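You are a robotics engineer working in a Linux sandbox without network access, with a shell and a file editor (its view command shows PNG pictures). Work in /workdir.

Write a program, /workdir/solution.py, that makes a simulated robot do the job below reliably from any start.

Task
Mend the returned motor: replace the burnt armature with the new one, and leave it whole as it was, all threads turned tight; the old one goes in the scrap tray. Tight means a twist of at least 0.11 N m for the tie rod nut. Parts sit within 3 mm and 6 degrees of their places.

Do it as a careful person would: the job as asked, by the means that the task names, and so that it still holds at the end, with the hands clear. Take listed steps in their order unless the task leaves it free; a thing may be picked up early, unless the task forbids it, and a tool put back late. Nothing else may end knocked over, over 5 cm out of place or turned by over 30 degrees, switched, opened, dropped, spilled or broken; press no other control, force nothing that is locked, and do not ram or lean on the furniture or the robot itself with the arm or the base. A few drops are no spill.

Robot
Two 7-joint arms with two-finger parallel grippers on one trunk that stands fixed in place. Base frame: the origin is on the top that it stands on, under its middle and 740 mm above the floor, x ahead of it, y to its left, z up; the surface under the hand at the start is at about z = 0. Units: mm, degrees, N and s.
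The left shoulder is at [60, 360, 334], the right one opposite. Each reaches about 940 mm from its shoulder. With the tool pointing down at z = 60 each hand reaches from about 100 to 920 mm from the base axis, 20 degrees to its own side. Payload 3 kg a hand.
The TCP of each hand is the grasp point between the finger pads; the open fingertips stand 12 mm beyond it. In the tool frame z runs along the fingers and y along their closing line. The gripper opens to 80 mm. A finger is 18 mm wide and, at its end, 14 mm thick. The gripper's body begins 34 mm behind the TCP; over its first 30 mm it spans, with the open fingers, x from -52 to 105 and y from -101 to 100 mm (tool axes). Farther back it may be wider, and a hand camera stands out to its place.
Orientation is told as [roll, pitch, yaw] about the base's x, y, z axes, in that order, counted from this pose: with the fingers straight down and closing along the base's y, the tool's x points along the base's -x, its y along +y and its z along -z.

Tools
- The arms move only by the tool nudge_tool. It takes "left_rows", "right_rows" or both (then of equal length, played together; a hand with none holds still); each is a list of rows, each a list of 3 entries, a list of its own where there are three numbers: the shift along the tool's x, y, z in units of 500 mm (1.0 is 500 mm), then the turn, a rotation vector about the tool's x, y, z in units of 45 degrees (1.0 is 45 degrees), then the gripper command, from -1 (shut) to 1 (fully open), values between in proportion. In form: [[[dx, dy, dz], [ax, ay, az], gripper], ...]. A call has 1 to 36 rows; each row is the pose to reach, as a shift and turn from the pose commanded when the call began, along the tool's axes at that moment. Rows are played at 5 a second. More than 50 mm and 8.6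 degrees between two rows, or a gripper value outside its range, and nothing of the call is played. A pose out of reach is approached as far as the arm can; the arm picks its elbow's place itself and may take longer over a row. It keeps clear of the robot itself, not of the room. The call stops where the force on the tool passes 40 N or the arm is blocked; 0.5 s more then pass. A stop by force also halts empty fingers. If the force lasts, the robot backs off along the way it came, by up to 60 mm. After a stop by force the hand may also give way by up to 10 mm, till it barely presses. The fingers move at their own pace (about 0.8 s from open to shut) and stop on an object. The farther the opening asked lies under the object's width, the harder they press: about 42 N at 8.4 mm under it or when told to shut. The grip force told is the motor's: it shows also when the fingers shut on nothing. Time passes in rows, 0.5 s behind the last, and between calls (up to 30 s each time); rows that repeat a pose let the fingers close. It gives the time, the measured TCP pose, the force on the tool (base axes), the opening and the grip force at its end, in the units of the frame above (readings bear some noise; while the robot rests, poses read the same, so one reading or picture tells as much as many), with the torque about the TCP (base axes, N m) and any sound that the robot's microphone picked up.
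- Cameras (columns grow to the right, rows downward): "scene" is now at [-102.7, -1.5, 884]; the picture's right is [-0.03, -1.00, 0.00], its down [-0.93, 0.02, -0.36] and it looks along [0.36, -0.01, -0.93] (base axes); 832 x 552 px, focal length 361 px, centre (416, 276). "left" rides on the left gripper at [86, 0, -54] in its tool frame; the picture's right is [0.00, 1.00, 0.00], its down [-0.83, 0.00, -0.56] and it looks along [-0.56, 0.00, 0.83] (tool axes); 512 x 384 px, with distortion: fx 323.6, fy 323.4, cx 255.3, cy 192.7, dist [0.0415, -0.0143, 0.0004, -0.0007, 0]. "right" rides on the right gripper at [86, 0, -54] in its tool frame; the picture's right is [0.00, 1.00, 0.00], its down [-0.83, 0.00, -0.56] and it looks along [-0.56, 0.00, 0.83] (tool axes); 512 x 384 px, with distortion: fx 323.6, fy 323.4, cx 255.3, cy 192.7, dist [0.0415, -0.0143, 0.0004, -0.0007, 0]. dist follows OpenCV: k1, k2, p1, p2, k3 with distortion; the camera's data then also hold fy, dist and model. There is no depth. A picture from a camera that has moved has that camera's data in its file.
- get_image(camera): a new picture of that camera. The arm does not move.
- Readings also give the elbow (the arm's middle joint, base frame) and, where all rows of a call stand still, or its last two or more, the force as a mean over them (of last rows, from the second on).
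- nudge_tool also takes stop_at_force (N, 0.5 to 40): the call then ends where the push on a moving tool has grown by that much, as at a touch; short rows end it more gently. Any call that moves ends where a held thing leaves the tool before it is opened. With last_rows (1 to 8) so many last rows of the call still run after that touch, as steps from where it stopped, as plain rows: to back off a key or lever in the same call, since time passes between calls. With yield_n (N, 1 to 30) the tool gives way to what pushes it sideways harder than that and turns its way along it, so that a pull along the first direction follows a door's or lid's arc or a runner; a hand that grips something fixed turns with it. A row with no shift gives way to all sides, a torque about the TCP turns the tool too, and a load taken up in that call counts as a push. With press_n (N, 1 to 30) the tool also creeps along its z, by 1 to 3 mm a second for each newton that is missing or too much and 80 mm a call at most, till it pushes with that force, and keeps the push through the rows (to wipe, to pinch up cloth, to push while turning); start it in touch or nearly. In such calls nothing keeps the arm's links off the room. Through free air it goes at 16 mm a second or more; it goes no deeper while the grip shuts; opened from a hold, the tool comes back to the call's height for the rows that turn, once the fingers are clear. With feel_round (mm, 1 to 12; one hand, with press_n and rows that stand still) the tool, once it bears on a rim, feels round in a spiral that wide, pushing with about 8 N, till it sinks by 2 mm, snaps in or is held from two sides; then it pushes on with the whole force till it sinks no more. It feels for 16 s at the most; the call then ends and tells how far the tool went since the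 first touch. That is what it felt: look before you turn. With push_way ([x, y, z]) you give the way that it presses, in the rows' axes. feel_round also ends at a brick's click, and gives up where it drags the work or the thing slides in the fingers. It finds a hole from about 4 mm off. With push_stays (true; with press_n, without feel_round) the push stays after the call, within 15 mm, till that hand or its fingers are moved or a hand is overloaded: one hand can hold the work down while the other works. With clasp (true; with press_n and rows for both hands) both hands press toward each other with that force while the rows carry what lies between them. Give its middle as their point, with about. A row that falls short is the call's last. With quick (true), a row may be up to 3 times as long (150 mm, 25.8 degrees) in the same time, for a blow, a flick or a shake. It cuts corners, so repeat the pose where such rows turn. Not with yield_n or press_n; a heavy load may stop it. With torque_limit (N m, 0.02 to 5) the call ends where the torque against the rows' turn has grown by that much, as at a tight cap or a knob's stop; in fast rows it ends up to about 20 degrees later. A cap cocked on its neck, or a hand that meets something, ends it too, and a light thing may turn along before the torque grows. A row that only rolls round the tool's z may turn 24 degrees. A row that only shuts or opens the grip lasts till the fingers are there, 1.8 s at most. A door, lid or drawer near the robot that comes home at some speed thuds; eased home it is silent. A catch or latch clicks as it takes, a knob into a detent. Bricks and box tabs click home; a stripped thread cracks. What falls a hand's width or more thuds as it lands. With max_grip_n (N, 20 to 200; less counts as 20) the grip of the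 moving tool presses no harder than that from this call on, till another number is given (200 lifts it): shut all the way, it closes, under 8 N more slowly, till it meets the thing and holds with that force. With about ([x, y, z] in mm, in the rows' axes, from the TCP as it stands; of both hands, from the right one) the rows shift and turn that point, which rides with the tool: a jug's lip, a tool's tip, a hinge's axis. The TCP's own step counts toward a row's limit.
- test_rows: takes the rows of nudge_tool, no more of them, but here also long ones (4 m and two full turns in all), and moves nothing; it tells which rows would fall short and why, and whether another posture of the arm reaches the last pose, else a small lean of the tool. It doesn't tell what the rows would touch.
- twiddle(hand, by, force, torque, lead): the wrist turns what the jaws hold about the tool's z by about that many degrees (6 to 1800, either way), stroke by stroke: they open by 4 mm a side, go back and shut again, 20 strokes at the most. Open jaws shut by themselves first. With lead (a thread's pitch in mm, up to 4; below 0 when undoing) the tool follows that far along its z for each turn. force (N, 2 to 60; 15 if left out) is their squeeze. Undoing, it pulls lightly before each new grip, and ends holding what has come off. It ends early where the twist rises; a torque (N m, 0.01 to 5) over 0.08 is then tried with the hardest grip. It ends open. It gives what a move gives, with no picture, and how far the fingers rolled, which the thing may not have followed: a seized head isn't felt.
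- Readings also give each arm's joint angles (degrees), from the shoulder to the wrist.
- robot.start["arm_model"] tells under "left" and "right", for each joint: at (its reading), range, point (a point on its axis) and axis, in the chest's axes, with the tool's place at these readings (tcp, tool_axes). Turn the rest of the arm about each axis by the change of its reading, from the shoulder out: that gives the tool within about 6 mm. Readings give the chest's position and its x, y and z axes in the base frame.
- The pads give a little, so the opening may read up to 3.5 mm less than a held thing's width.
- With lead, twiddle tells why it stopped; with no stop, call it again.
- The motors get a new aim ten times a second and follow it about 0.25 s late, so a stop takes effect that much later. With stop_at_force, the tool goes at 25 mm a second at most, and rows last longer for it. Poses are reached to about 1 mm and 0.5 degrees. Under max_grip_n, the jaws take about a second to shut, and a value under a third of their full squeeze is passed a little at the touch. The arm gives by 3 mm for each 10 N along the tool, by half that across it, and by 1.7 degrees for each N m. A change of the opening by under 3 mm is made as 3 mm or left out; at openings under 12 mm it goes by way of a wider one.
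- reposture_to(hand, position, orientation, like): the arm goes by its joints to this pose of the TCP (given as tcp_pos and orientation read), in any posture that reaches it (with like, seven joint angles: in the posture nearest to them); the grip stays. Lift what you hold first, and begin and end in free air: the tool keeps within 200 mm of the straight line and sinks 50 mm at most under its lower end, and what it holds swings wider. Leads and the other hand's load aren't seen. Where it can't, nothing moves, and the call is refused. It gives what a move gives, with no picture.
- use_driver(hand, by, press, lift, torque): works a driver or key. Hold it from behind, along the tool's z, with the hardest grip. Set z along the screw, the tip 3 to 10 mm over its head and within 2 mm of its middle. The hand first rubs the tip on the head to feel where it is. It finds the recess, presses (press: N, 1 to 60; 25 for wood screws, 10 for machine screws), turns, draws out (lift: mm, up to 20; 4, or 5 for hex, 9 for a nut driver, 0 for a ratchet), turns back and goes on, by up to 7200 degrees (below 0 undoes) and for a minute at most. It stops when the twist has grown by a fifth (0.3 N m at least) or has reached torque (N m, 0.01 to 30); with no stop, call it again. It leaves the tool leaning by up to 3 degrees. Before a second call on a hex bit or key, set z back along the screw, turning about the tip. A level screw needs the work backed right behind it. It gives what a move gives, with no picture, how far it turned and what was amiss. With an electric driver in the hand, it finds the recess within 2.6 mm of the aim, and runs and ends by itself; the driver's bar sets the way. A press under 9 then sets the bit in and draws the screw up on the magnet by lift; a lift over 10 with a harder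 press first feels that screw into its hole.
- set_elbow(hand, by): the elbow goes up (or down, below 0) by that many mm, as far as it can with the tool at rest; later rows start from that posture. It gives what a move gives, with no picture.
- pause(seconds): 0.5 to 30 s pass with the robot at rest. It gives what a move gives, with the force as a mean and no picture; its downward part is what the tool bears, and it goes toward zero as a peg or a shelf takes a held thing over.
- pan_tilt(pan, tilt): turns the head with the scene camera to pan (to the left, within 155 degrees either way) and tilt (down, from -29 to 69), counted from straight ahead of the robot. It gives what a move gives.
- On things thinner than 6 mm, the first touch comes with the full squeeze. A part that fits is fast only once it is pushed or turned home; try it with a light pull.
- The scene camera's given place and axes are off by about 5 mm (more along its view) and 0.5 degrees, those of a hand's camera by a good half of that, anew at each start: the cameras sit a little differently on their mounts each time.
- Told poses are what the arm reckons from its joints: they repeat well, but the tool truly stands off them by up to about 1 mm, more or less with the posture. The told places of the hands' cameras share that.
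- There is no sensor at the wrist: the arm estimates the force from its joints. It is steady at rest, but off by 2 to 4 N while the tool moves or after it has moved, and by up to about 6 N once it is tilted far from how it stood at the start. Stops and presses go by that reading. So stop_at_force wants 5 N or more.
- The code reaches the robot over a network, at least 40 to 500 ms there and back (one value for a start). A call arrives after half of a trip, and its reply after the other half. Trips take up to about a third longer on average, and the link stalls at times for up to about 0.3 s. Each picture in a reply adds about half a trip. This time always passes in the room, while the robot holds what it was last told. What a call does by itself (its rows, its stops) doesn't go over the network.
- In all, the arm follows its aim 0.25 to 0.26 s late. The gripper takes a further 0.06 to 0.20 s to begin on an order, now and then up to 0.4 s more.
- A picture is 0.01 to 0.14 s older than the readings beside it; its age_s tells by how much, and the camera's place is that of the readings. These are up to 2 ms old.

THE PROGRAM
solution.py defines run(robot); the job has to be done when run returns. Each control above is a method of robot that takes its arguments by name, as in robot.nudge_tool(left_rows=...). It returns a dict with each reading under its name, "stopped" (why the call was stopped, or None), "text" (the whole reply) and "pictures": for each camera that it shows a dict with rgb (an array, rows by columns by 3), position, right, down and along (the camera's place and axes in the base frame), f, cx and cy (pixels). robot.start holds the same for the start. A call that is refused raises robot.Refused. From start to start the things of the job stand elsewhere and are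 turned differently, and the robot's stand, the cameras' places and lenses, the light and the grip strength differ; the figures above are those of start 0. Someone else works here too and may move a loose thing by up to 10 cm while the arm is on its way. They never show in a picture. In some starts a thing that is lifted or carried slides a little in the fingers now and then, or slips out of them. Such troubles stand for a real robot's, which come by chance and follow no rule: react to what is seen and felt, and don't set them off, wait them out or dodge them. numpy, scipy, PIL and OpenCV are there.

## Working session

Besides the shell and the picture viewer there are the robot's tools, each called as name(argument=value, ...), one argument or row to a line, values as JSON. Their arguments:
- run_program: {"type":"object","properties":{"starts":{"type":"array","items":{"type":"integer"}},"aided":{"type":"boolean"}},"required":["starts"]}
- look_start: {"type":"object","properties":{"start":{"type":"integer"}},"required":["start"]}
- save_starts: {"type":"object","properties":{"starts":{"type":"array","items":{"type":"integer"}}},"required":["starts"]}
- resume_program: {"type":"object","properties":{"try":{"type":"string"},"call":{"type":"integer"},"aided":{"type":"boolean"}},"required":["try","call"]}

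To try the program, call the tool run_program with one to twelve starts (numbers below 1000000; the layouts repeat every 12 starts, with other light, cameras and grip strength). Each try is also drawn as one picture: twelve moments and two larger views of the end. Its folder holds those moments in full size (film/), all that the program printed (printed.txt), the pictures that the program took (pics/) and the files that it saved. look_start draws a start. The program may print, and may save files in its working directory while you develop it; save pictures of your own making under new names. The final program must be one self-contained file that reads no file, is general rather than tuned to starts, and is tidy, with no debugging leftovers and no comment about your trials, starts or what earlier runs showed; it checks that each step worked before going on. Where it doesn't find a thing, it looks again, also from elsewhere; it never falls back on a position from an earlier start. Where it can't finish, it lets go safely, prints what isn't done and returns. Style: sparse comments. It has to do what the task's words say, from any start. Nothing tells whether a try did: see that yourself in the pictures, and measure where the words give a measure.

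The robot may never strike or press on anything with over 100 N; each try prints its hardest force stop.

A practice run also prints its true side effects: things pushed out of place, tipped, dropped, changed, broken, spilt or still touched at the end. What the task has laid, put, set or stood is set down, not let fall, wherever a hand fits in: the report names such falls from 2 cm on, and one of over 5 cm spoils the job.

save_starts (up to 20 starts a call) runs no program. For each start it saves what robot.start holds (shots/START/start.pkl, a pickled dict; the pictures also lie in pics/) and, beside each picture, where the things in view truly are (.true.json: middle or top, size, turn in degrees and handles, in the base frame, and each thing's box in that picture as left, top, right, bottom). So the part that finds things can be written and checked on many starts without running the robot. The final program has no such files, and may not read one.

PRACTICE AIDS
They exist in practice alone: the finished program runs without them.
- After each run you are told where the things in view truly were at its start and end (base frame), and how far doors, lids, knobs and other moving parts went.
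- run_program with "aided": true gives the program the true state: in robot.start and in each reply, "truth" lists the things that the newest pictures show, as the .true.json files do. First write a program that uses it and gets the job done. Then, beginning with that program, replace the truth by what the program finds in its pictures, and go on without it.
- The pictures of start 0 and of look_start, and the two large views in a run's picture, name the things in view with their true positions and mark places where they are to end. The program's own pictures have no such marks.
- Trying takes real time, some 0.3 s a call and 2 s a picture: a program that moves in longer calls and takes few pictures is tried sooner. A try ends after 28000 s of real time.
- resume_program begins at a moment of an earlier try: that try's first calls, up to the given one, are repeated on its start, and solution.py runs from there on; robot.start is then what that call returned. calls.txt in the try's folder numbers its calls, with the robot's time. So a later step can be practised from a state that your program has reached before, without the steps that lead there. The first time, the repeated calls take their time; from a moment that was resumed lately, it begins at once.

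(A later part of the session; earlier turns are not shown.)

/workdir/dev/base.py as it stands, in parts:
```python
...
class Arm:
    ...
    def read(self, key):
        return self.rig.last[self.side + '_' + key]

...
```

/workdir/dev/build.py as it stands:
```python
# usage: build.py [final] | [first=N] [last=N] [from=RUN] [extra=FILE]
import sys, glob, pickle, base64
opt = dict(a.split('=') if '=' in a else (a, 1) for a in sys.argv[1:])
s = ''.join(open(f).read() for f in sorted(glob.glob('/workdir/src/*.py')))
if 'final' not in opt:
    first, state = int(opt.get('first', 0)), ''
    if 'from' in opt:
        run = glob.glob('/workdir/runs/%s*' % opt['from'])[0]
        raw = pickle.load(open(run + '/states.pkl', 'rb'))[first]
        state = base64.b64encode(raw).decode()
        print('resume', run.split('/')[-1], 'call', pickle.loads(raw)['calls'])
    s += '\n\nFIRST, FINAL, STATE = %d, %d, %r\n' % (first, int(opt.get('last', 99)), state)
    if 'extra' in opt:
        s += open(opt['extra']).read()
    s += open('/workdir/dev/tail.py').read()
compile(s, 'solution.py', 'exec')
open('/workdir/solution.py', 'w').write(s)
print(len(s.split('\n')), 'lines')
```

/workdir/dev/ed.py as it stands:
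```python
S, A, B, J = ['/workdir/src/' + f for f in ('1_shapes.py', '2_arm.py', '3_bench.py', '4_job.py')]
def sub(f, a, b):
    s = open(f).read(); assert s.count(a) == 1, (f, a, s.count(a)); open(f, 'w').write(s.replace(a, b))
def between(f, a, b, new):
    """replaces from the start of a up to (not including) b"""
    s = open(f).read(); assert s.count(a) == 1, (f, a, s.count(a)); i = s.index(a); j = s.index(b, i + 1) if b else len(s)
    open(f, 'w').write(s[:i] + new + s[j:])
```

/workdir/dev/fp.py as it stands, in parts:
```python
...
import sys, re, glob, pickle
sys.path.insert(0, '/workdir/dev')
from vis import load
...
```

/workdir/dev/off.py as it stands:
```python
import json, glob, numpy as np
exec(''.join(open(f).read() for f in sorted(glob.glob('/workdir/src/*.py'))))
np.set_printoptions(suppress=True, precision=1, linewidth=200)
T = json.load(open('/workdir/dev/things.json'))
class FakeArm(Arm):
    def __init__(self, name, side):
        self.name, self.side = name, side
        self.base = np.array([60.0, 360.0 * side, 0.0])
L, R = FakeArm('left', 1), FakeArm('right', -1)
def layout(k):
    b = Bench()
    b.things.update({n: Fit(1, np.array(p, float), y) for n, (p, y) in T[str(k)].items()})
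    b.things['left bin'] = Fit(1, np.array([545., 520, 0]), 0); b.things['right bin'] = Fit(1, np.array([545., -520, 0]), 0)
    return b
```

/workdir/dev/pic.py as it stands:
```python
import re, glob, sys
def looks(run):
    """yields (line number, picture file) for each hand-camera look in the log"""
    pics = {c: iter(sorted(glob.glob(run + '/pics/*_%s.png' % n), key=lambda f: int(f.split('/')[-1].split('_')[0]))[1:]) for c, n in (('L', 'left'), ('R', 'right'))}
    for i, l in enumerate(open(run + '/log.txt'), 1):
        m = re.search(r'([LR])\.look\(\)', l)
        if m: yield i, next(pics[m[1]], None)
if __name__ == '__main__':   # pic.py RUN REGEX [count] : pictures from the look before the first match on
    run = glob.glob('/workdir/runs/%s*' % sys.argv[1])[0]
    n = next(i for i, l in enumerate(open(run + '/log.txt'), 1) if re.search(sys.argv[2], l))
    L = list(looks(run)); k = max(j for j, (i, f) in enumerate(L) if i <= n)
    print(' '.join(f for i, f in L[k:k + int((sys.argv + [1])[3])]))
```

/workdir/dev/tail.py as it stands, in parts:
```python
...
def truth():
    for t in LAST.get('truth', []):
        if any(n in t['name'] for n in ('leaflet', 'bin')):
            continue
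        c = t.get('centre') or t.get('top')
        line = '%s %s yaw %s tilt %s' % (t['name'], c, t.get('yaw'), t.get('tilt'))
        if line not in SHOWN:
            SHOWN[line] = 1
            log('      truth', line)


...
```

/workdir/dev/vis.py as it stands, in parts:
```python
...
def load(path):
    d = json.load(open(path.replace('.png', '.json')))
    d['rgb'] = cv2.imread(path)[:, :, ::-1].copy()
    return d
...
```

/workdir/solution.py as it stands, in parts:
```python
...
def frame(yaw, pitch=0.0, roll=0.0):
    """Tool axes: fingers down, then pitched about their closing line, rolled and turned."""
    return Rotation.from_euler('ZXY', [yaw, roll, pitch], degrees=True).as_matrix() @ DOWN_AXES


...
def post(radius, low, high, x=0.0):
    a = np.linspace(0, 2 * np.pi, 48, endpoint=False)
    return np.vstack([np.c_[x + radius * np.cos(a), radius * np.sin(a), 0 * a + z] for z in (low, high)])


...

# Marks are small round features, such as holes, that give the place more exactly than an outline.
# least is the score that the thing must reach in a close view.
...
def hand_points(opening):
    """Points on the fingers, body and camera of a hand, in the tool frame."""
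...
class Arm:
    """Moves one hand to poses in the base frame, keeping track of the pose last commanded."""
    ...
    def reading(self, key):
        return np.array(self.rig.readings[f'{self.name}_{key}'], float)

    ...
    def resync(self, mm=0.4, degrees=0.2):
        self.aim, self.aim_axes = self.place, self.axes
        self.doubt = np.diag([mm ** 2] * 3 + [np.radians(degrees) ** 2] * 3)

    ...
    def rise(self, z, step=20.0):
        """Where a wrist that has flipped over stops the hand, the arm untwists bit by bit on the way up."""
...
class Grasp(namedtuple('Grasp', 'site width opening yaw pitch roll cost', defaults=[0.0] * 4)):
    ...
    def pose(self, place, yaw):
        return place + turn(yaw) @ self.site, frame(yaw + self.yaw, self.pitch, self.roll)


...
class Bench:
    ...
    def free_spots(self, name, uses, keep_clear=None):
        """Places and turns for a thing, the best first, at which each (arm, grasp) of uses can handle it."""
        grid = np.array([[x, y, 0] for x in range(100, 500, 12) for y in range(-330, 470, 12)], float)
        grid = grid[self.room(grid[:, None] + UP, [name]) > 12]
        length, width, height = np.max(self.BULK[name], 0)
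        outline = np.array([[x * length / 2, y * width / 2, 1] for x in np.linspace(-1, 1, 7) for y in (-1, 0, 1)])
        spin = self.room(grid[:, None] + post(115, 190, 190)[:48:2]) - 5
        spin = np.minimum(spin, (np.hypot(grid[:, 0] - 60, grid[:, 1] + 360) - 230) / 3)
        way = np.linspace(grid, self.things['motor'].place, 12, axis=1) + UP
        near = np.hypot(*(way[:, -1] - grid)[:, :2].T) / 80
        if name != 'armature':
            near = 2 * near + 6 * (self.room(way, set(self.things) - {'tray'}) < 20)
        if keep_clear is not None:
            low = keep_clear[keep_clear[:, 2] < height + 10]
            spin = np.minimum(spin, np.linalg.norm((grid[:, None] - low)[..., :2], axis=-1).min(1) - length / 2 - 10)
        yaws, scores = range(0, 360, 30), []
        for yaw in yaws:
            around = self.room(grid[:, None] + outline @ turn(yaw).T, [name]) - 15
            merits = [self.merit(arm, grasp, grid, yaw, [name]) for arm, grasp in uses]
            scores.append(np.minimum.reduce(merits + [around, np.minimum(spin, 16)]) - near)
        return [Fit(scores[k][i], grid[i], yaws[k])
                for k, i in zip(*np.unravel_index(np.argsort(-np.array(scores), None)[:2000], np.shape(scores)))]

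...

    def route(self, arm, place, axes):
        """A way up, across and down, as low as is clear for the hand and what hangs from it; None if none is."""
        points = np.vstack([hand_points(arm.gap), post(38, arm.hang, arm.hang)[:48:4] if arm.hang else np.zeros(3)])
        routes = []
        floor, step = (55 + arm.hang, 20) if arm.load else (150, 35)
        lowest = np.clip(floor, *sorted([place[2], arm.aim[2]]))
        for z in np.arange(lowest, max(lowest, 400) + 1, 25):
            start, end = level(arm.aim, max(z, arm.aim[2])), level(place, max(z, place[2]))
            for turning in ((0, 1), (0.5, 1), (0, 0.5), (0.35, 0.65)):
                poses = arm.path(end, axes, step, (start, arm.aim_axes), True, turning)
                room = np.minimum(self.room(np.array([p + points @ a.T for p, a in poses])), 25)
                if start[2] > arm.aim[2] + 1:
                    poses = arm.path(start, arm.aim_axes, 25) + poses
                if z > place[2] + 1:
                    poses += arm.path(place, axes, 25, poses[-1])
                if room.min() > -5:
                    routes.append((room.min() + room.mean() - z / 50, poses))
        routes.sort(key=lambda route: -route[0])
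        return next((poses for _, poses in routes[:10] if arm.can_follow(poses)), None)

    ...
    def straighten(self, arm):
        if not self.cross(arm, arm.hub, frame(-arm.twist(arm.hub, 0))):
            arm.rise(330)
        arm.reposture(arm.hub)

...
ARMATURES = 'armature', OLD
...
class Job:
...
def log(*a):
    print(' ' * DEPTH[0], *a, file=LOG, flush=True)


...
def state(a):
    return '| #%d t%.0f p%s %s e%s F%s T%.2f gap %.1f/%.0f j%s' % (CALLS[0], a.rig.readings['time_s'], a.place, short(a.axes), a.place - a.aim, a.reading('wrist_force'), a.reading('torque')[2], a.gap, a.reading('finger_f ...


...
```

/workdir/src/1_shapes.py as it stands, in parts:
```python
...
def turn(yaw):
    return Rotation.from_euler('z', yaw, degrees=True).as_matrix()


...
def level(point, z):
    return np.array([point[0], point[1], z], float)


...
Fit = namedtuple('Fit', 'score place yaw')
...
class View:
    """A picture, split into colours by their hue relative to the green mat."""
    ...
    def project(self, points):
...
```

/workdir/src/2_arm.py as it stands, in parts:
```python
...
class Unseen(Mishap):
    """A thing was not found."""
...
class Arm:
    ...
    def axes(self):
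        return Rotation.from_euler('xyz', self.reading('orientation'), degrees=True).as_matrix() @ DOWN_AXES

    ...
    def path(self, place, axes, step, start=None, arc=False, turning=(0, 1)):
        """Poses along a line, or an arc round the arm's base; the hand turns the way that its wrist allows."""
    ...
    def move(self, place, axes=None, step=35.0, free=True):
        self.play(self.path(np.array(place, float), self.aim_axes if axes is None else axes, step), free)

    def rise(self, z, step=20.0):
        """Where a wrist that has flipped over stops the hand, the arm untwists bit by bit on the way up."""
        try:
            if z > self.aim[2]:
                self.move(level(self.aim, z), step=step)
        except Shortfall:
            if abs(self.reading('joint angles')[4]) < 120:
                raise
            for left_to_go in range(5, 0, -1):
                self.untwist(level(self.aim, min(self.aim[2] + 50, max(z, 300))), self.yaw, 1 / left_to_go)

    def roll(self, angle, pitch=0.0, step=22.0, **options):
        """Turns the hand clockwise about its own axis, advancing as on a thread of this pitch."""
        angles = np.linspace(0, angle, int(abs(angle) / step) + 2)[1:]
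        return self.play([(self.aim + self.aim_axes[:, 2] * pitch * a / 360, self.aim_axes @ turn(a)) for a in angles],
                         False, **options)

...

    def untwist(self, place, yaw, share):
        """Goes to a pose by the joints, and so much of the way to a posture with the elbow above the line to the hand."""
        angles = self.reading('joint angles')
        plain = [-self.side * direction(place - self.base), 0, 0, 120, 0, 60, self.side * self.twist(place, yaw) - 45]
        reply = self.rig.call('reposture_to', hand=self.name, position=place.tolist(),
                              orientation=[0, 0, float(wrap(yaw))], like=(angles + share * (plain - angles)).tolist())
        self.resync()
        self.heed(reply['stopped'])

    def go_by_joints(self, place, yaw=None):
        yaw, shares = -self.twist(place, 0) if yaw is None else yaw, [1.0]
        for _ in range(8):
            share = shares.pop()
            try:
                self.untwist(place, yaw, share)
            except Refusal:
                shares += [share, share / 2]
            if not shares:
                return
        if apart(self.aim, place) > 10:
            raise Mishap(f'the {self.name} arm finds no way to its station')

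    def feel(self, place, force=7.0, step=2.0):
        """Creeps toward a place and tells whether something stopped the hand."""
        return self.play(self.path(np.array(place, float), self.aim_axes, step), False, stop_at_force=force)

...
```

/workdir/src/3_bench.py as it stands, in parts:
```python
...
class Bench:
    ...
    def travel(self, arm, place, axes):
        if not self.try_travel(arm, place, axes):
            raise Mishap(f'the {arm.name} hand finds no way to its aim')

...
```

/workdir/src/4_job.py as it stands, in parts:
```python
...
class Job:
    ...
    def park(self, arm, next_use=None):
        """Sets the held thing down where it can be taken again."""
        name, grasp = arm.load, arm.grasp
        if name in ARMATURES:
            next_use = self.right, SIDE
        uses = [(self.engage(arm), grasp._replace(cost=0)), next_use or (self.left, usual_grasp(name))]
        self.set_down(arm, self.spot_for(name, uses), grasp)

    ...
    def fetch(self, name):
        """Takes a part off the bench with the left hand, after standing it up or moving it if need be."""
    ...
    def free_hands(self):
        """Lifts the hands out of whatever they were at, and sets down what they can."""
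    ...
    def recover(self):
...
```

resume_program(
  try="043_start147",
  call=202,
  aided=true,
)

```text
start 147: the program ran to its end; ended at 418 s after 105 calls; force stops 0; side effects: none; picture: runs/044_start147/film.png
truly, at the start (base frame, mm): motor housing middle [210.0, -150.0, 76.0], turned -90.0 degrees; new armature middle [324.0, -341.0, 15.0], turned -110.0 degrees; brush ring middle [210.0, -150.0, 82.0], turned -90.0 degrees; end shield middle [210.0, -150.0, 101.0], turned -90.0 degrees; tie rod nut middle [210.0, -119.0, 122.0], turned -90.0 degrees; tie rod nut middle [210.0, -181.0, 122.0], turned -90.0 degrees; scrap tray top [216.0, 120.0, 4.0], turned -80.0 degrees; returned motor leaflet middle [493.0, -195.0, 133.0], turned -88.0 degrees; parts bin middle [545.0, -670.0, 35.0], turned -90.0 degrees
truly, at the end (base frame, mm): motor housing middle [210.0, -150.0, 76.0], turned -90.0 degrees; new armature middle [380.0, 151.0, 15.0], turned 90.0 degrees; brush ring middle [210.0, -150.0, 82.0], turned -90.0 degrees; end shield middle [210.0, -150.0, 101.0], turned -90.0 degrees; tie rod nut middle [210.0, -119.0, 122.0], turned -90.0 degrees; tie rod nut middle [210.0, -181.0, 122.0], turned -90.0 degrees; scrap tray top [216.0, 120.0, 4.0], turned -80.0 degrees; returned motor leaflet middle [502.0, -174.0, 133.0], turned -88.0 degrees; scrap tray middle [216.0, 120.0, 15.0], turned -80.0 degrees
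The motor is mended and the burnt armature is in the scrap tray.
```

```bash
cd /workdir && grep -v "odd #\|reaches(" runs/044_start147/log.txt | sed 's/  */ /g; s/\[ /[/g; s/<bound[^)]*)/)/; s/e\[[^]]*\] //' | cut -c1-230 | grep -v "^ *[><] \(examine\|measure\|find\)" | head -70
```

```text
 ==== STEP 0 x after call 21 t 289.8
 start | #21 t290 p[364.5 -376.7 245.6] ypr[15.7 -18. 0. ] F[-0.5 -0.1 1.4] T0.21 gap 19.9/0 j[37 -36 163 -182] [37.3 -22.7 -36.4 149.1 163.7 -32.8 -182.3]
 risen | #21 t290 p[364.5 -376.7 245.6] ypr[15.7 -18. 0. ] F[-0.5 -0.1 1.4] T0.21 gap 19.9/0 j[37 -36 163 -182] [37.3 -22.7 -36.4 149.1 163.7 -32.8 -182.3]
 untwist 1.0 | #26 t295 p[399.7 -459.8 380.4] ypr[28.7 0.1 0.2] F[0. 1.5 -0.2] T0.19 gap 19.9/0 j[-17 1 0 -45] [-17.8 -36.7 1.1 146. 0.8 71. -45.8]
 R.reposture([400. -460. 380.]) -> None | #26 t295 p[399.7 -459.8 380.4] ypr[28.7 0.1 0.2] F[0. 1.5 -0.2] T0.19 gap 19.9/0 j[-17 1 0 -45]
 straight | #26 t295 p[399.7 -459.8 380.4] ypr[28.7 0.1 0.2] F[0. 1.5 -0.2] T0.19 gap 19.9/0 j[-17 1 0 -45] [-17.8 -36.7 1.1 146. 0.8 71. -45.8]
 ==== STEP 1 plan after call 26 t 295.4
 > plan_bench()
 > lay_ready(armature)
 untwist 1.0 | #29 t299 p[9.2 -920.2 399.9] ypr[-50. -0.3 0.1] F[-1.6 1.3 1.1] T0.15 gap 19.9/0 j[-86 -8 0 -45] [-86.4 0.2 -8.8 108.2 0.3 71.5 -45.4]
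 R.reposture([10. -920. 400.]) -> None | #29 t299 p[9.2 -920.2 399.9] ypr[-50. -0.3 0.1] F[-1.6 1.3 1.1] T0.15 gap 19.9/0 j[-86 -8 0 -45]
 untwist 1.0 | #33 t310 p[269.6 -60.2 329.8] ypr[-108.6 -0.1 -0.2] F[0.5 2.6 -1.4] T0.10 gap 80.0/0 j[60 3 1 -45] [60.1 -13.1 3.2 133.6 1.1 59.6 -45.9]
 L.reposture([270. -60. 330.]) -> None | #33 t310 p[269.6 -60.2 329.8] ypr[-108.6 -0.1 -0.2] F[0.5 2.6 -1.4] T0.10 gap 80.0/0 j[60 3 1 -45]
 STOP #35 nudge_tool stopped in row 14 (left hand): the arm was blocked (arm near the other arm); the commanded pose is now the measured one
 L.look() -> | #38 t321 p[321.7 -346.9 87.7] ypr[-24.4 -0.2 0.1] F[-0.4 0.5 -0.7] T0.12 gap 80.0/0 j[50 29 -29 58]
 truth motor housing [210.0, -150.0, 76.0] yaw -90.0 tilt 0
 truth new armature [381.0, -422.0, 15.0] yaw -137.0 tilt 90
 truth brush ring [210.0, -150.0, 82.0] yaw -90.0 tilt 0
 truth end shield [210.0, -150.0, 101.0] yaw -90.0 tilt 0
 truth tie rod nut [210.0, -119.0, 122.0] yaw -90.0 tilt 0
 truth tie rod nut [210.0, -181.0, 122.0] yaw -90.0 tilt 0
 truth scrap tray [216.0, 120.0, 4.0] yaw -80.0 tilt None
 search(ARMATURE [322. -347. 0.] 14) -> Fit(0.01 [323.12 -356.69 0. ] 311.2) 
 locate(ARMATURE Fit(0.68 [322. -347. 0.] 69.3) 14) -> Fit(0.01 [323.17 -356.92 0. ] -47.9) 
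 > look_over(L armature Fit(0.68 [322. -347. 0.] 69.3))
 L.look() -> | #41 t328 p[301.7 -339.6 146.5] ypr[160. 10. -0.1] F[0.6 0.3 -0.5] T0.06 gap 80.0/0 j[28 70 -77 -95]
 search(ARMATURE [322. -347. 0.] 110 ) -> Fit(0.55 [385.72 -426.71 0. ] 133.6) 
 untwist 1.0 | #44 t337 p[270.1 -59.8 329.8] ypr[-108.6 0.1 0.1] F[1.5 0.3 -1.8] T-0.04 gap 80.0/0 j[61 1 0 -45] [61.7 -13.1 1.7 133.5 0.3 59.6 -45.4]
 L.reposture([270. -60. 330.]) -> None | #44 t337 p[270.1 -59.8 329.8] ypr[-108.6 0.1 0.1] F[1.5 0.3 -1.8] T-0.04 gap 80.0/0 j[61 1 0 -45]
 L.look() -> | #47 t342 p[342.8 -390.7 206.4] ypr[140.4 24.9 0.3] F[-1.2 0.2 -1.8] T0.09 gap 80.0/0 j[58 16 -36 -127]
 search(ARMATURE [385.72 -426.71 0. ] 110 ) -> Fit(0.82 [386.19 -426.44 0. ] 132.5) 
 < look_over -> Fit(0.82 [386.19 -426.44 0. ] 132.5) {'armature': 'unclear'}
 untwist 1.0 | #60 t350 p[269.5 -59.9 330. ] ypr[-108.6 0. -0.2] F[0.1 0.5 -2. ] T-0.04 gap 80.0/0 j[61 1 0 -45] [61.4 -13.1 1.9 133.5 0.6 59.7 -45.6]
 L.reposture([270. -60. 330.]) -> None | #60 t350 p[269.5 -59.9 330. ] ypr[-108.6 0. -0.2] F[0.1 0.5 -2. ] T-0.04 gap 80.0/0 j[61 1 0 -45]
 untwist 1.0 | #83 t356 p[269.9 -60. 330.1] ypr[-108.2 0.1 0.1] F[0.7 0.6 -0.9] T0.09 gap 80.0/0 j[61 2 0 -45] [61.3 -13.2 2.1 133.6 0.4 59.5 -45. ]
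 L.reposture([270. -60. 330.]) -> None | #83 t356 p[269.9 -60. 330.1] ypr[-108.2 0.1 0.1] F[0.7 0.6 -0.9] T0.09 gap 80.0/0 j[61 2 0 -45]
 L.look() -> | #96 t363 p[341.3 -391.7 116. ] ypr[139.8 25.1 0. ] F[-1.3 -0.4 -2.1] T0.10 gap 80.0/0 j[63 8 -35 -125]
 locate(ARMATURE Fit(0.82 [386.19 -426.44 0. ] 132.5) 14) -> Fit(0.73 [384.75 -425.4 0. ] 132.4) 
 > pick_armature(L armature)
 > pick(L armature [248])
 best_grasp(L [248] armature) -> Grasp([47. 0. 19.] [5. 34. 20. 15. 0. 16.]) 
 > take(L armature Grasp([47. 0. 19.] [5. 34. 20. 15. 0. 16.]) 6)
 > confirm(L armature)
 L.look() -> | #102 t368 p[353.5 -389.7 62.8] ypr[152.5 14.9 -0.2] F[-0.2 -0.8 -1.1] T0.05 gap 34.2/0 j[60 15 -32 -121]
 L.feel([353.08 -390.67 19. ]) -> False | #103 t374 p[352.5 -390.7 19.2] ypr[152.5 14.9 -0.2] F[-1.5 0.6 0.1] T0.15 gap 34.2/0 j[61 14 -32 -120]
 L.close_on(5 3.50 16.00) -> None | #104 t375 p[352.6 -390.3 18.5] ypr[152.5 14.8 -0.2] F[-1.7 0.5 -1. ] T0.25 gap 4.2/43 j[61 14 -32 -120]
 L.hold(armature Fit(0.73 [384.75 -425.4 0. ] 132.4) Grasp([47. 0. 19.] [5. 34. 0. 15. 0. 16.])) -> None | #104 t375 p[352.6 -390.3 18.5] ypr[152.5 14.8 -0.2] F[-1.7 0.5 -1. ] T0.25 gap 4.2/43 j[61 14 -32 -120]
 < pick -> L 
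 < pick_armature -> L 
 > park(L)
 > spot_for(armature ((L Grasp([47. 0. 19.] [5. 34. 0. 15. 0. 0.])) (R Grasp([-0.85 0. 16.81] [30. 46. 180. 25. 0. 0.]))))
 < spot_for -> Fit(11.71 [376. 150. 0.] 0.0) 
 > set_down(L Fit(11.71 [376. 150. 0.] 0.0) Grasp([47. 0. 19.] [5. 34. 0. 15. 0. 16.]))
 L.feel([423. 150. 17.]) -> False | #111 t396 p[423.9 150.2 18.1] ypr[0.1 15.2 -0. ] F[0. 1.3 2.9] T0.04 gap 4.2/43 j[-21 42 -33 49]
 L.release(20.20) -> None | #112 t397 p[423.8 150.3 17.1] ypr[-0. 15.2 0. ] F[0.5 -0.4 0.9] T0.02 gap 20.4/0 j[-21 42 -33 49]
 L.look() -> | #116 t401 p[376.6 149.8 86.8] ypr[11.5 0. -0.3] F[0.7 0.2 -1.1] T-0.01 gap 20.4/0 j[-27 54 -26 63]
 truth new armature [380.0, 151.0, 15.0] yaw 90.0 tilt 90
 truth scrap tray [216.0, 120.0, 15.0] yaw -80.0 tilt 0
 search(ARMATURE [376. 150. 0.] 14) -> Fit(0.61 [373.61 149.82 0. ] -0.5) 
 locate(ARMATURE Fit(11.71 [376. 150. 0.] 0.0) 14) -> Fit(0.62 [373.6 149.99 0. ] -0.6) 
 L.look() -> | #119 t407 p[376.5 150.1 85.8] ypr[-169. 0.1 -0.1] F[-1.1 0.2 -1.7] T0.01 gap 20.4/0 j[-54 74 -67 -89]
 search(ARMATURE [373.6 149.99 0. ] 14) -> Fit(0.55 [374.77 150.12 0. ] -0.7) 
 locate(ARMATURE Fit(0.62 [373.6 149.99 0. ] -0.6) 14) -> Fit(0.59 [374.73 150.21 0. ] -0.4) 
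 > spot_for(ring ((L Grasp([0. 0. 14.] [44. 60. 0. 0. 0. 0.]))))
 untwist 1.0 | #122 t416 p[270. -59.9 330.2] ypr[-108.3 0.2 -0.1] F[1.8 0.3 -1.7] T-0.11 gap 20.4/0 j[61 1 0 -45] [61.6 -13. 1.7 133.4 0.4 59.9 -45.2]
 L.reposture([270. -60. 330.]) -> None | #122 t416 p[270. -59.9 330.2] ypr[-108.3 0.2 -0.1] F[1.8 0.3 -1.7] T-0.11 gap 20.4/0 j[61 1 0 -45]
 < spot_for -> Fit(12.38 [328. -66. 0.] 0.0) 
 > spot_for(shield ((L Grasp([0. 0. 22.] [45. 61. 0. 0. 0. 0.]))))
 < spot_for -> Fit(12.39 [328. -234. 0.] 0.0) 
 ==== END calls 126 t 415.6
```

View /workdir/runs/044_start147/film.png

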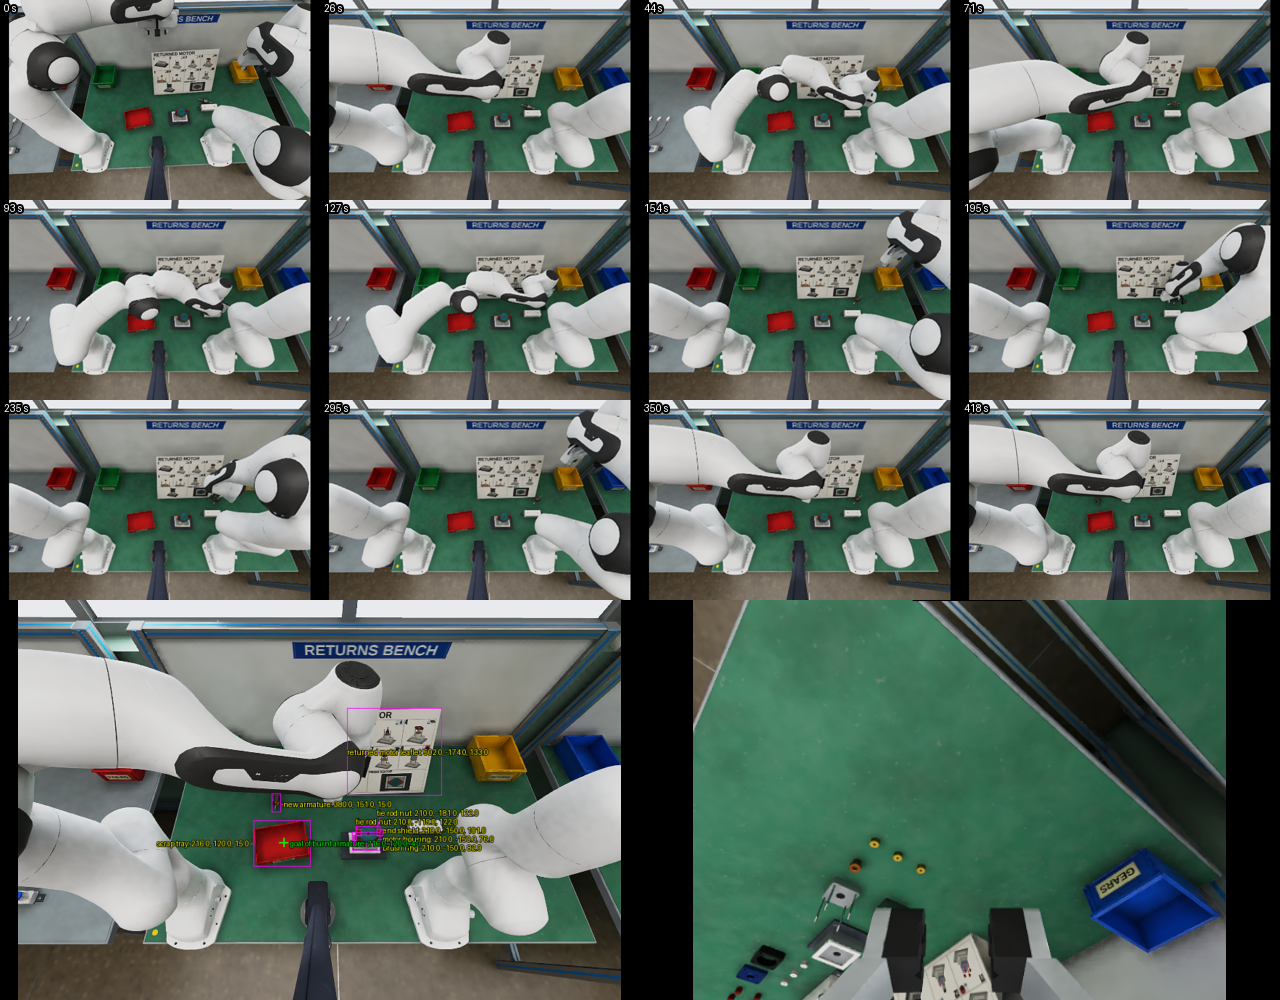

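```bash
cd /workdir && sed -i "s/for n in ('leaflet', 'bin')/for n in ('bin',)/" dev/tail.py && cat > /tmp/t3.py <<'E'
import sys; sys.path.insert(0,'/workdir/dev')
from fp import *
st=pickle.loads(pickle.load(open('/workdir/runs/043_start147/states.pkl','rb'))[1])
lf=Fit(*st['things']['leaflet']); print(lf)
fs=sorted(glob.glob('/workdir/runs/044_start147/pics/*.png')); print([f.split('/')[-1] for f in fs])
ims=[]
for f in fs:
    if 'left' not in f: continue
    p=load(f); v=View(p); im=p['rgb'][...,::-1].copy()
    P=np.array([[x,y,1.42*x] for x in np.arange(0,190,3) for y in (-210,210)]+[[0,y,0] for y in range(-210,210,3)])@turn(lf.yaw).T+lf.place
    P=P[(P-v.origin)@v.axes[2]>30]
    for a,b in zip(*v.project(P)): cv2.circle(im,(int(a),int(b)),1,(0,0,255),-1)
    cv2.putText(im,f.split('/')[-1],(5,15),0,0.5,(0,255,255)); ims.append(im)
ims=ims[1:7]
cv2.imwrite('/tmp/s.png',np.vstack([np.hstack(ims[:3]),np.hstack(ims[3:6])]))
E
python /tmp/t3.py
```

```text
Fit(score=0.5259587168693542, place=array([ 398.2, -198.5,    0. ]), yaw=np.float64(1.4908323287963867))
['253_left.png', '256_left.png', '263_left.png', '313_left.png', '319_left.png', '335_left.png', '338_left.png']
```

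View /tmp/s.png

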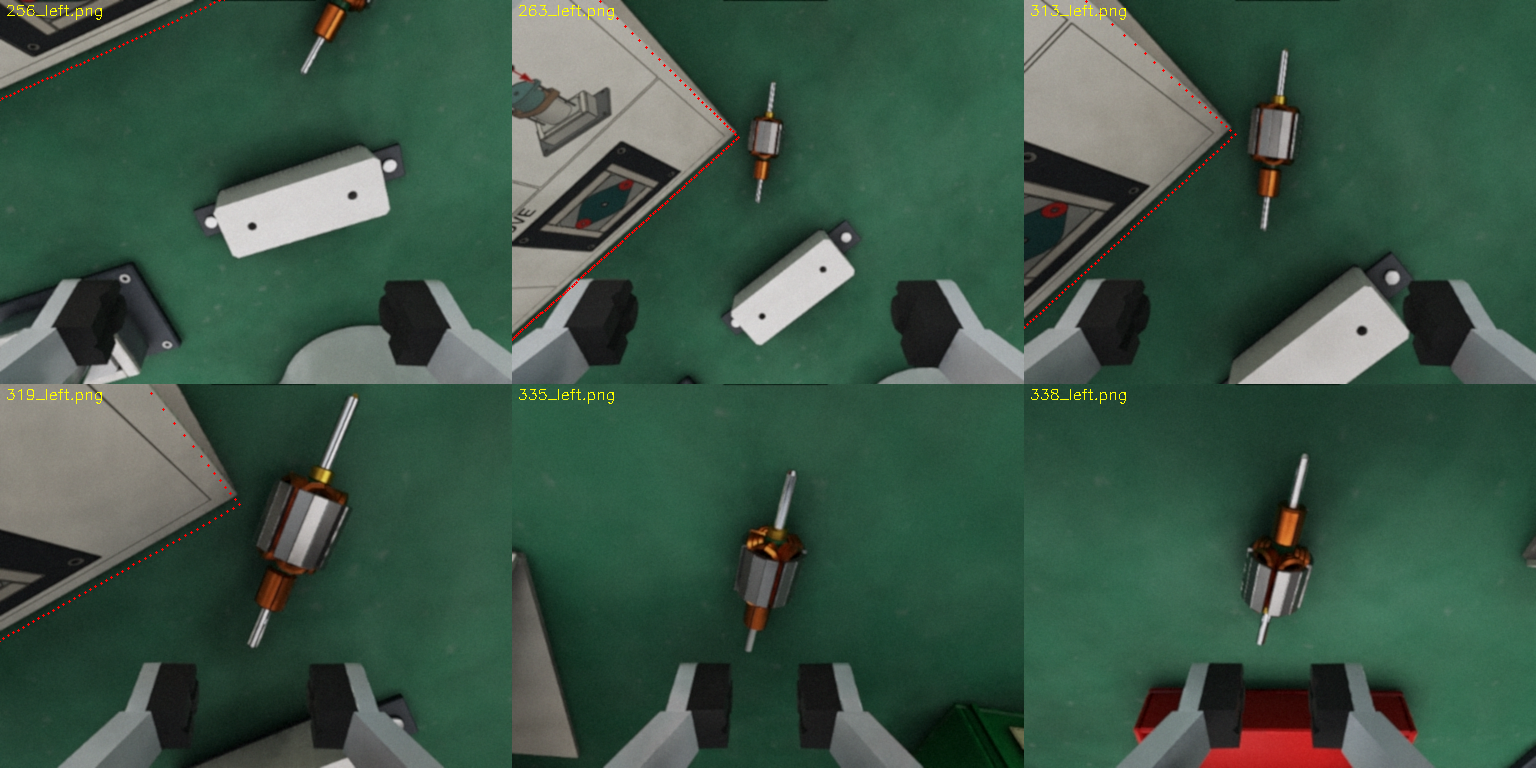

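```bash
cd /workdir && cat > /tmp/e5.py <<'E'
import sys; sys.path.insert(0,'/workdir/dev')
from ed import *
sub(B, """        points = np.vstack([hand_points(arm.gap), post(38, arm.hang, arm.hang)[:48:4] if arm.hang else np.zeros(3)])
""", """        points = np.vstack([hand_points(arm.gap), self.load_points(arm)])
""")
sub(B, """    def route(self, arm, place, axes):""", """    def load_points(self, arm):
        \"\"\"Points on the underside of what a hand holds, in the tool frame.\"\"\"
        if not (arm.load in ARMATURES and arm.grasp):
            return post(38 if arm.load else 0, arm.hang, arm.hang)[:48:4]
        site, axes = arm.grasp.pose(np.zeros(3), 0)
        return (np.vstack([footprint(length, width) for length, width, _ in self.BULK[arm.load]]) - site) @ axes

    def route(self, arm, place, axes):""")
sub(B, """        outline = np.array([[x * length / 2, y * width / 2, 1] for x in np.linspace(-1, 1, 7) for y in (-1, 0, 1)])
""", """        outline = footprint(length, width)
""")
sub(S, """# Marks are small""", """def footprint(length, width):
    return np.array([[x * length / 2, y * width / 2, 1] for x in np.linspace(-1, 1, 7) for y in (-1, 0, 1)])


# Marks are small""")
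E
python /tmp/e5.py; cat > dev/x_stuck.py <<'E'


def _xsteps(self):
    def go():
        arm = self.right
        arm.resync(); self.left.resync()
        arm.grip = -0.5
        log('start', state(arm), arm.reading('joint angles'))
        arm.rise(330)
        log('risen', state(arm), arm.reading('joint angles'))
        self.bench.straighten(arm)
        log('straight', state(arm), arm.reading('joint angles'))
        self.askew.clear(); self.things['armature'] = Fit(0.68, np.array([322., -347, 0]), 69.3)
    return [('x', go), ('plan', self.plan_bench)]


Job.steps = _xsteps
_u = Arm.untwist


def _untwist(self, *a):
    _u(self, *a)
    log('untwist', a[2], state(self), self.reading('joint angles'))


Arm.untwist = _untwist
E
python dev/build.py first=1 from=043_start147 extra=dev/x_stuck.py && sed -i 's/^FIRST, FINAL, STATE = 1,/FIRST, FINAL, STATE = 0,/' solution.py
```

```text
resume 043_start147 call 21
1781 lines
```

resume_program(
  try="043_start147",
  call=202,
  aided=true,
)

```text
start 147: the program ran to its end; ended at 411 s after 107 calls; force stops 0; side effects: none; picture: runs/045_start147/film.png
truly, at the start (base frame, mm): motor housing middle [210.0, -150.0, 76.0], turned -90.0 degrees; new armature middle [324.0, -341.0, 15.0], turned -110.0 degrees; brush ring middle [210.0, -150.0, 82.0], turned -90.0 degrees; end shield middle [210.0, -150.0, 101.0], turned -90.0 degrees; tie rod nut middle [210.0, -119.0, 122.0], turned -90.0 degrees; tie rod nut middle [210.0, -181.0, 122.0], turned -90.0 degrees; scrap tray top [216.0, 120.0, 4.0], turned -80.0 degrees; returned motor leaflet middle [493.0, -195.0, 133.0], turned -88.0 degrees; parts bin middle [545.0, -670.0, 35.0], turned -90.0 degrees
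truly, at the end (base frame, mm): motor housing middle [210.0, -150.0, 76.0], turned -90.0 degrees; new armature middle [378.0, 149.0, 15.0], turned 90.0 degrees; brush ring middle [210.0, -150.0, 82.0], turned -90.0 degrees; end shield middle [210.0, -150.0, 101.0], turned -90.0 degrees; tie rod nut middle [210.0, -119.0, 122.0], turned -90.0 degrees; tie rod nut middle [210.0, -181.0, 122.0], turned -90.0 degrees; scrap tray top [216.0, 120.0, 4.0], turned -80.0 degrees; returned motor leaflet middle [496.0, -190.0, 133.0], turned -88.0 degrees; scrap tray middle [216.0, 120.0, 15.0], turned -80.0 degrees
The motor is mended and the burnt armature is in the scrap tray.
```

```bash
cd /workdir && grep -v "odd #\|reaches(" runs/045_start147/log.txt | sed 's/  */ /g; s/\[ /[/g; s/<bound[^)]*)/)/; s/e\[[^]]*\] //' | cut -c1-200 | grep  "untwist\|risen\|leaflet\|best_grasp\|STOP\|!!\|spot_for" | head -40
```

```text
 untwist 0.2 | #23 t295 p[365.2 -376.6 297.5] ypr[15.7 -0.1 -0.2] F[-0.7 1.3 0. ] T0.13 gap 19.9/0 j[-47 42 36 -49] [-47.5 -56.9 42. 160.4 36. 72.1 -49.6]
 untwist 0.25 | #24 t296 p[365.3 -377.3 330.2] ypr[15.7 -0.2 -0.1] F[-0.6 -0.7 -0.4] T0.07 gap 19.9/0 j[-31 25 20 -37] [-31.5 -50.2 25.4 158.2 20.5 70.1 -37.4]
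 untwist 0.3333333333333333 | #25 t298 p[365.3 -377.1 330.5] ypr[15.8 -0.1 -0.1] F[-1.6 0.6 0. ] T0.14 gap 19.9/0 j[-16 11 9 -27] [-16.2 -46.4 11.9 158.8 9.3 67.2 -27.2]
 untwist 0.5 | #26 t299 p[365.4 -377.4 330.2] ypr[15.7 -0.1 -0.1] F[-1.8 0.9 1.2] T0.20 gap 19.9/0 j[0 -2 -2 -17] [-0.3 -45.6 -2.7 159. -2.2 66.4 -17.1]
 untwist 1.0 | #27 t300 p[365.4 -377.3 330.3] ypr[15.8 -0.1 -0.1] F[-0.8 0.2 1.2] T0.19 gap 19.9/0 j[-2 0 0 -18] [-2.5 -45.5 -0.6 158.9 -0.6 66.4 -18.5]
 risen | #27 t300 p[365.4 -377.3 330.3] ypr[15.8 -0.1 -0.1] F[-0.8 0.2 1.2] T0.19 gap 19.9/0 j[-2 0 0 -18] [-2.5 -45.5 -0.6 158.9 -0.6 66.4 -18.5]
 untwist 1.0 | #30 t303 p[399.8 -460.5 380.5] ypr[28.3 0.2 0.1] F[-0.5 -0.4 0.6] T0.14 gap 19.9/0 j[-17 0 0 -45] [-17.2 -36.7 0.6 146. 0.3 70.9 -45.1]
 untwist 1.0 | #33 t308 p[9.7 -919.8 400.2] ypr[-50.3 -0.1 0.2] F[0. 1.7 -0.1] T0.10 gap 19.9/0 j[-87 -7 0 -45] [-87.4 0.2 -7.8 108.1 0.3 71.7 -45. ]
 untwist 1.0 | #34 t311 p[401.1 459.5 379.8] ypr[-28.4 0. 0. ] F[0.4 2.2 -0.2] T0.07 gap 50.0/0 j[-17 0 0 -45] [-17.2 -36.7 0.8 146.1 0.5 70.5 -45.1]
 untwist 1.0 | #35 t314 p[271. -60.4 330.2] ypr[-108.3 0.1 0. ] F[1. 0.7 -1.6] T-0.02 gap 50.0/0 j[61 2 0 -45] [61.3 -12.9 2. 133.3 0.5 59.7 -45.3]
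 STOP #37 nudge_tool stopped in row 14 (left hand): the arm was blocked (arm near the other arm); the commanded pose is now the measured one
 untwist 1.0 | #40 t323 p[270.5 -59.9 330.5] ypr[-108.2 0. 0.2] F[0.4 -0.3 -0.8] T0.12 gap 80.0/0 j[61 1 0 -45] [61.5 -13.2 1.9 133.6 0.3 59.5 -45.1]
 truth returned motor leaflet [494.0, -195.0, 133.0] yaw -88.0 tilt 0
 untwist 1.0 | #62 t342 p[270.7 -60.2 330.4] ypr[-108.5 0.1 0. ] F[-0.4 -0.7 -1. ] T0.10 gap 80.0/0 j[61 1 0 -45] [61.5 -13. 1.8 133.4 0.4 59.7 -45.4]
 untwist 1.0 | #85 t349 p[271. -60.2 330.4] ypr[-108.4 0.1 0. ] F[0.1 0.4 -0.8] T-0.06 gap 80.0/0 j[61 1 0 -45] [61.4 -13. 1.9 133.4 0.5 59.7 -45.4]
 best_grasp(L [248] armature) -> Grasp([47. 0. 19.] [5. 34. 20. 15. 0. 16.]) 
 > spot_for(armature ((L Grasp([47. 0. 19.] [5. 34. 0. 15. 0. 0.])) (R Grasp([-0.85 0. 16.81] [30. 46. 180. 25. 0. 0.]))))
 < spot_for -> Fit(11.71 [376. 150. 0.] 0.0) 
 truth returned motor leaflet [496.0, -190.0, 133.0] yaw -88.0 tilt 0
 > spot_for(ring ((L Grasp([0. 0. 14.] [44. 60. 0. 0. 0. 0.]))))
 untwist 1.0 | #124 t409 p[270.9 -60.4 330.2] ypr[-108.4 0.3 0.1] F[-1. -0.7 -2.5] T-0.02 gap 19.9/0 j[60 3 0 -45] [60.3 -12.9 3. 133.3 0.5 59.7 -45.4]
 < spot_for -> Fit(12.38 [328. -66. 0.] 0.0) 
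 > spot_for(shield ((L Grasp([0. 0. 22.] [45. 61. 0. 0. 0. 0.]))))
 < spot_for -> Fit(12.39 [328. -234. 0.] 0.0) 
```

```bash
cd /workdir && cat > /tmp/e6.py <<'E'
import sys; sys.path.insert(0,'/workdir/dev')
from ed import *
between(A, "    def rise(self, z, step=20.0):", "    def roll(", '''    def rise(self, z, step=20.0):
        """A wrist that has flipped over stops the hand on the way up; then the arm goes on by its joints."""
        try:
            if z > self.aim[2]:
                self.move(level(self.aim, z), step=step)
        except Shortfall:
            if abs(self.reading('joint angles')[4]) < 120:
                raise
            self.go_by_joints(level(self.aim, max(z, 300)))

''')
old = open('/workdir/dev/src_v5/2_arm.py').read()
i = old.index("    def go_by_joints("); j = old.index("    def feel(")
between(A, "    def untwist(self", "    def feel(", old[i:j])
E
python /tmp/e6.py; cat dev/x_nut.py; cat dev/n.sh
```

```text
# ---- dev: practice drops ----
DROP_P, DROP_MAX, DROP_SEED, DROP_ONLY, DROP_ROWS = 0.3, 3, 1, None, (4, 55)
class Dropper:
    def __init__(self, robot):
        self.robot, self.count, self.fuse = robot, 0, {}
        self.rng = np.random.default_rng(int(abs(robot.start['left_tcp_pos'][0]) * 100) + DROP_SEED)
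    def __getattr__(self, k):
        return getattr(self.robot, k)
    def nudge_tool(self, **a):
        job = JOB[0]
        for arm in (job.left, job.right):
            rows = a.get(arm.name + '_rows')
            if rows and arm.load and arm.name in self.fuse and self.fuse[arm.name][1] == arm.load:
                n, name, at = self.fuse[arm.name]
                feet = [(arm.aim + arm.aim_axes @ r[0] * 500)[2] - arm.hang for r in rows]
                n = next((i for i in range(max(n, 0), len(rows)) if feet[i] > 25), None)
                if n is not None and not (job.left.load == 'bearing' and job.is_at_handover(job.right) and arm is job.left and arm.aim[2] < 420):
                    del self.fuse[arm.name]
                    self.count += 1
                    g = min((arm.gap + 7) / 40 - 1, 1)
                    k = min(n + 1, len(rows) - 1)
                    rows = rows[:min(n, 31)] + [rows[min(n, 31)][:2] + [g]] + [rows[min(k, 32)][:2] + [g]] * 2 + [rows[min(k, 32)][:2] + [-1.0]]
                    r = dict(self.robot.nudge_tool(**{arm.name + '_rows': rows}))
                    r['stopped'] = 'the held thing left the tool (DROP)'
                    log('#### DROP', name, arm.name, np.round(r[arm.name + '_tcp_pos']), 'gap', r[arm.name + '_finger_gap'])
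                    return r
                self.fuse[arm.name][0] -= len(rows)
        return self.robot.nudge_tool(**a)
_rig_init, _hold = Rig.__init__, Arm.hold
def rig_init(self, robot):
    _rig_init(self, Dropper(robot))
def hold(self, name, fit, grasp=None):
    _hold(self, name, fit, grasp)
    d = self.rig.robot
    d.fuse.pop(self.name, None)
    if name == OLD:
        return
    if d.count < DROP_MAX and d.rng.random() < DROP_P and (not DROP_ONLY or any(k in name for k in DROP_ONLY)):
        d.fuse[self.name] = [int(d.rng.integers(*DROP_ROWS)), name, self.place]
Rig.__init__, Arm.hold = rig_init, hold
DROP_P = 0
def cycle(self, k, done={}):
    name = 'first nut'
    if name not in self.loose:
        raise Unseen('lost')
    self.fetch(name)
    log('#### FETCHED', k)
    if k not in done and k < 5:
        done[k] = 1
        d = self.rig.robot
        d.fuse['left'] = [int(d.rng.integers(0, 16)), name, None]
    self.bench.travel(self.left, level(self.site(name), 140 + self.left.hang), frame(-90))
    self.park(self.left)
_all_steps = Job.steps
def nut_steps(self):
    return _all_steps(self)[:3] + [('cycle %d' % k, partial(cycle, self, k)) for k in range(6)]
Job.steps = nut_steps
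#!/bin/bash
# compact view of drop handling
grep -h "####\|truth tie\|truth brass\|discord\|trace(\|!!\|< examine\|> tip_over\|==== STEP\|STOP.*force\b.*40\|< look_over\|best_grasp" /workdir/runs/$1/log.txt | grep -v "truth tie rod nut \[21[01].0, [-0-9.]*, 12[23]" | sed 's/ypr\[[^]]*\] e\[[^]]*\]//; s/ j\[.*//; s/<function[^>]*>[^>]*>[^>]*>//; s/<generator[^>]*>//; s/  */ /g; s/\[ /[/g' | cut -c1-${2:-130}
```

```bash
cd /workdir && python - <<'E'
s=open('dev/x_nut.py').read()
s=s[:s.index('DROP_P = 0\n')]+'''DROP_P = 0
GONE = set()
def cycles(self):
    for name, count in (('bearing', 3), ('spacer', 2), ('ring', 1), ('shield', 2)):
        for k in range(count):
            armed = []
            def cycle():
                if name not in self.loose:
                    raise Unseen('lost')
                self.fetch(name)
                log('#### FETCHED', name, k)
                if not armed:
                    armed.append(1)
                    d = self.rig.robot
                    d.fuse['left'] = [int(d.rng.integers(0, 12)), name, None]
                self.bench.travel(self.left, level(self.site(name), 140 + self.left.hang), frame(-90))
                self.rig.robot.fuse.clear()
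                self.park(self.left)
            self.rig.missing, self.looked_for = {}, set()
            for c in range(6):
                try:
                    if c:
                        self.recover()
                    cycle()
                    log('#### OK', name, k, c)
                    break
                except Mishap as m:
                    log('#### TROUBLE', name, m)
            else:
                log('#### LOST', name, k)
                self.free_hands()
                break
_all_steps = Job.steps
def nut_steps(self):
    return _all_steps(self)[:10] + [('cycles', partial(cycles, self))]
Job.steps = nut_steps
'''
open('dev/x_small.py','w').write(s)
E
python dev/build.py extra=dev/x_small.py
```

```text
1829 lines
```

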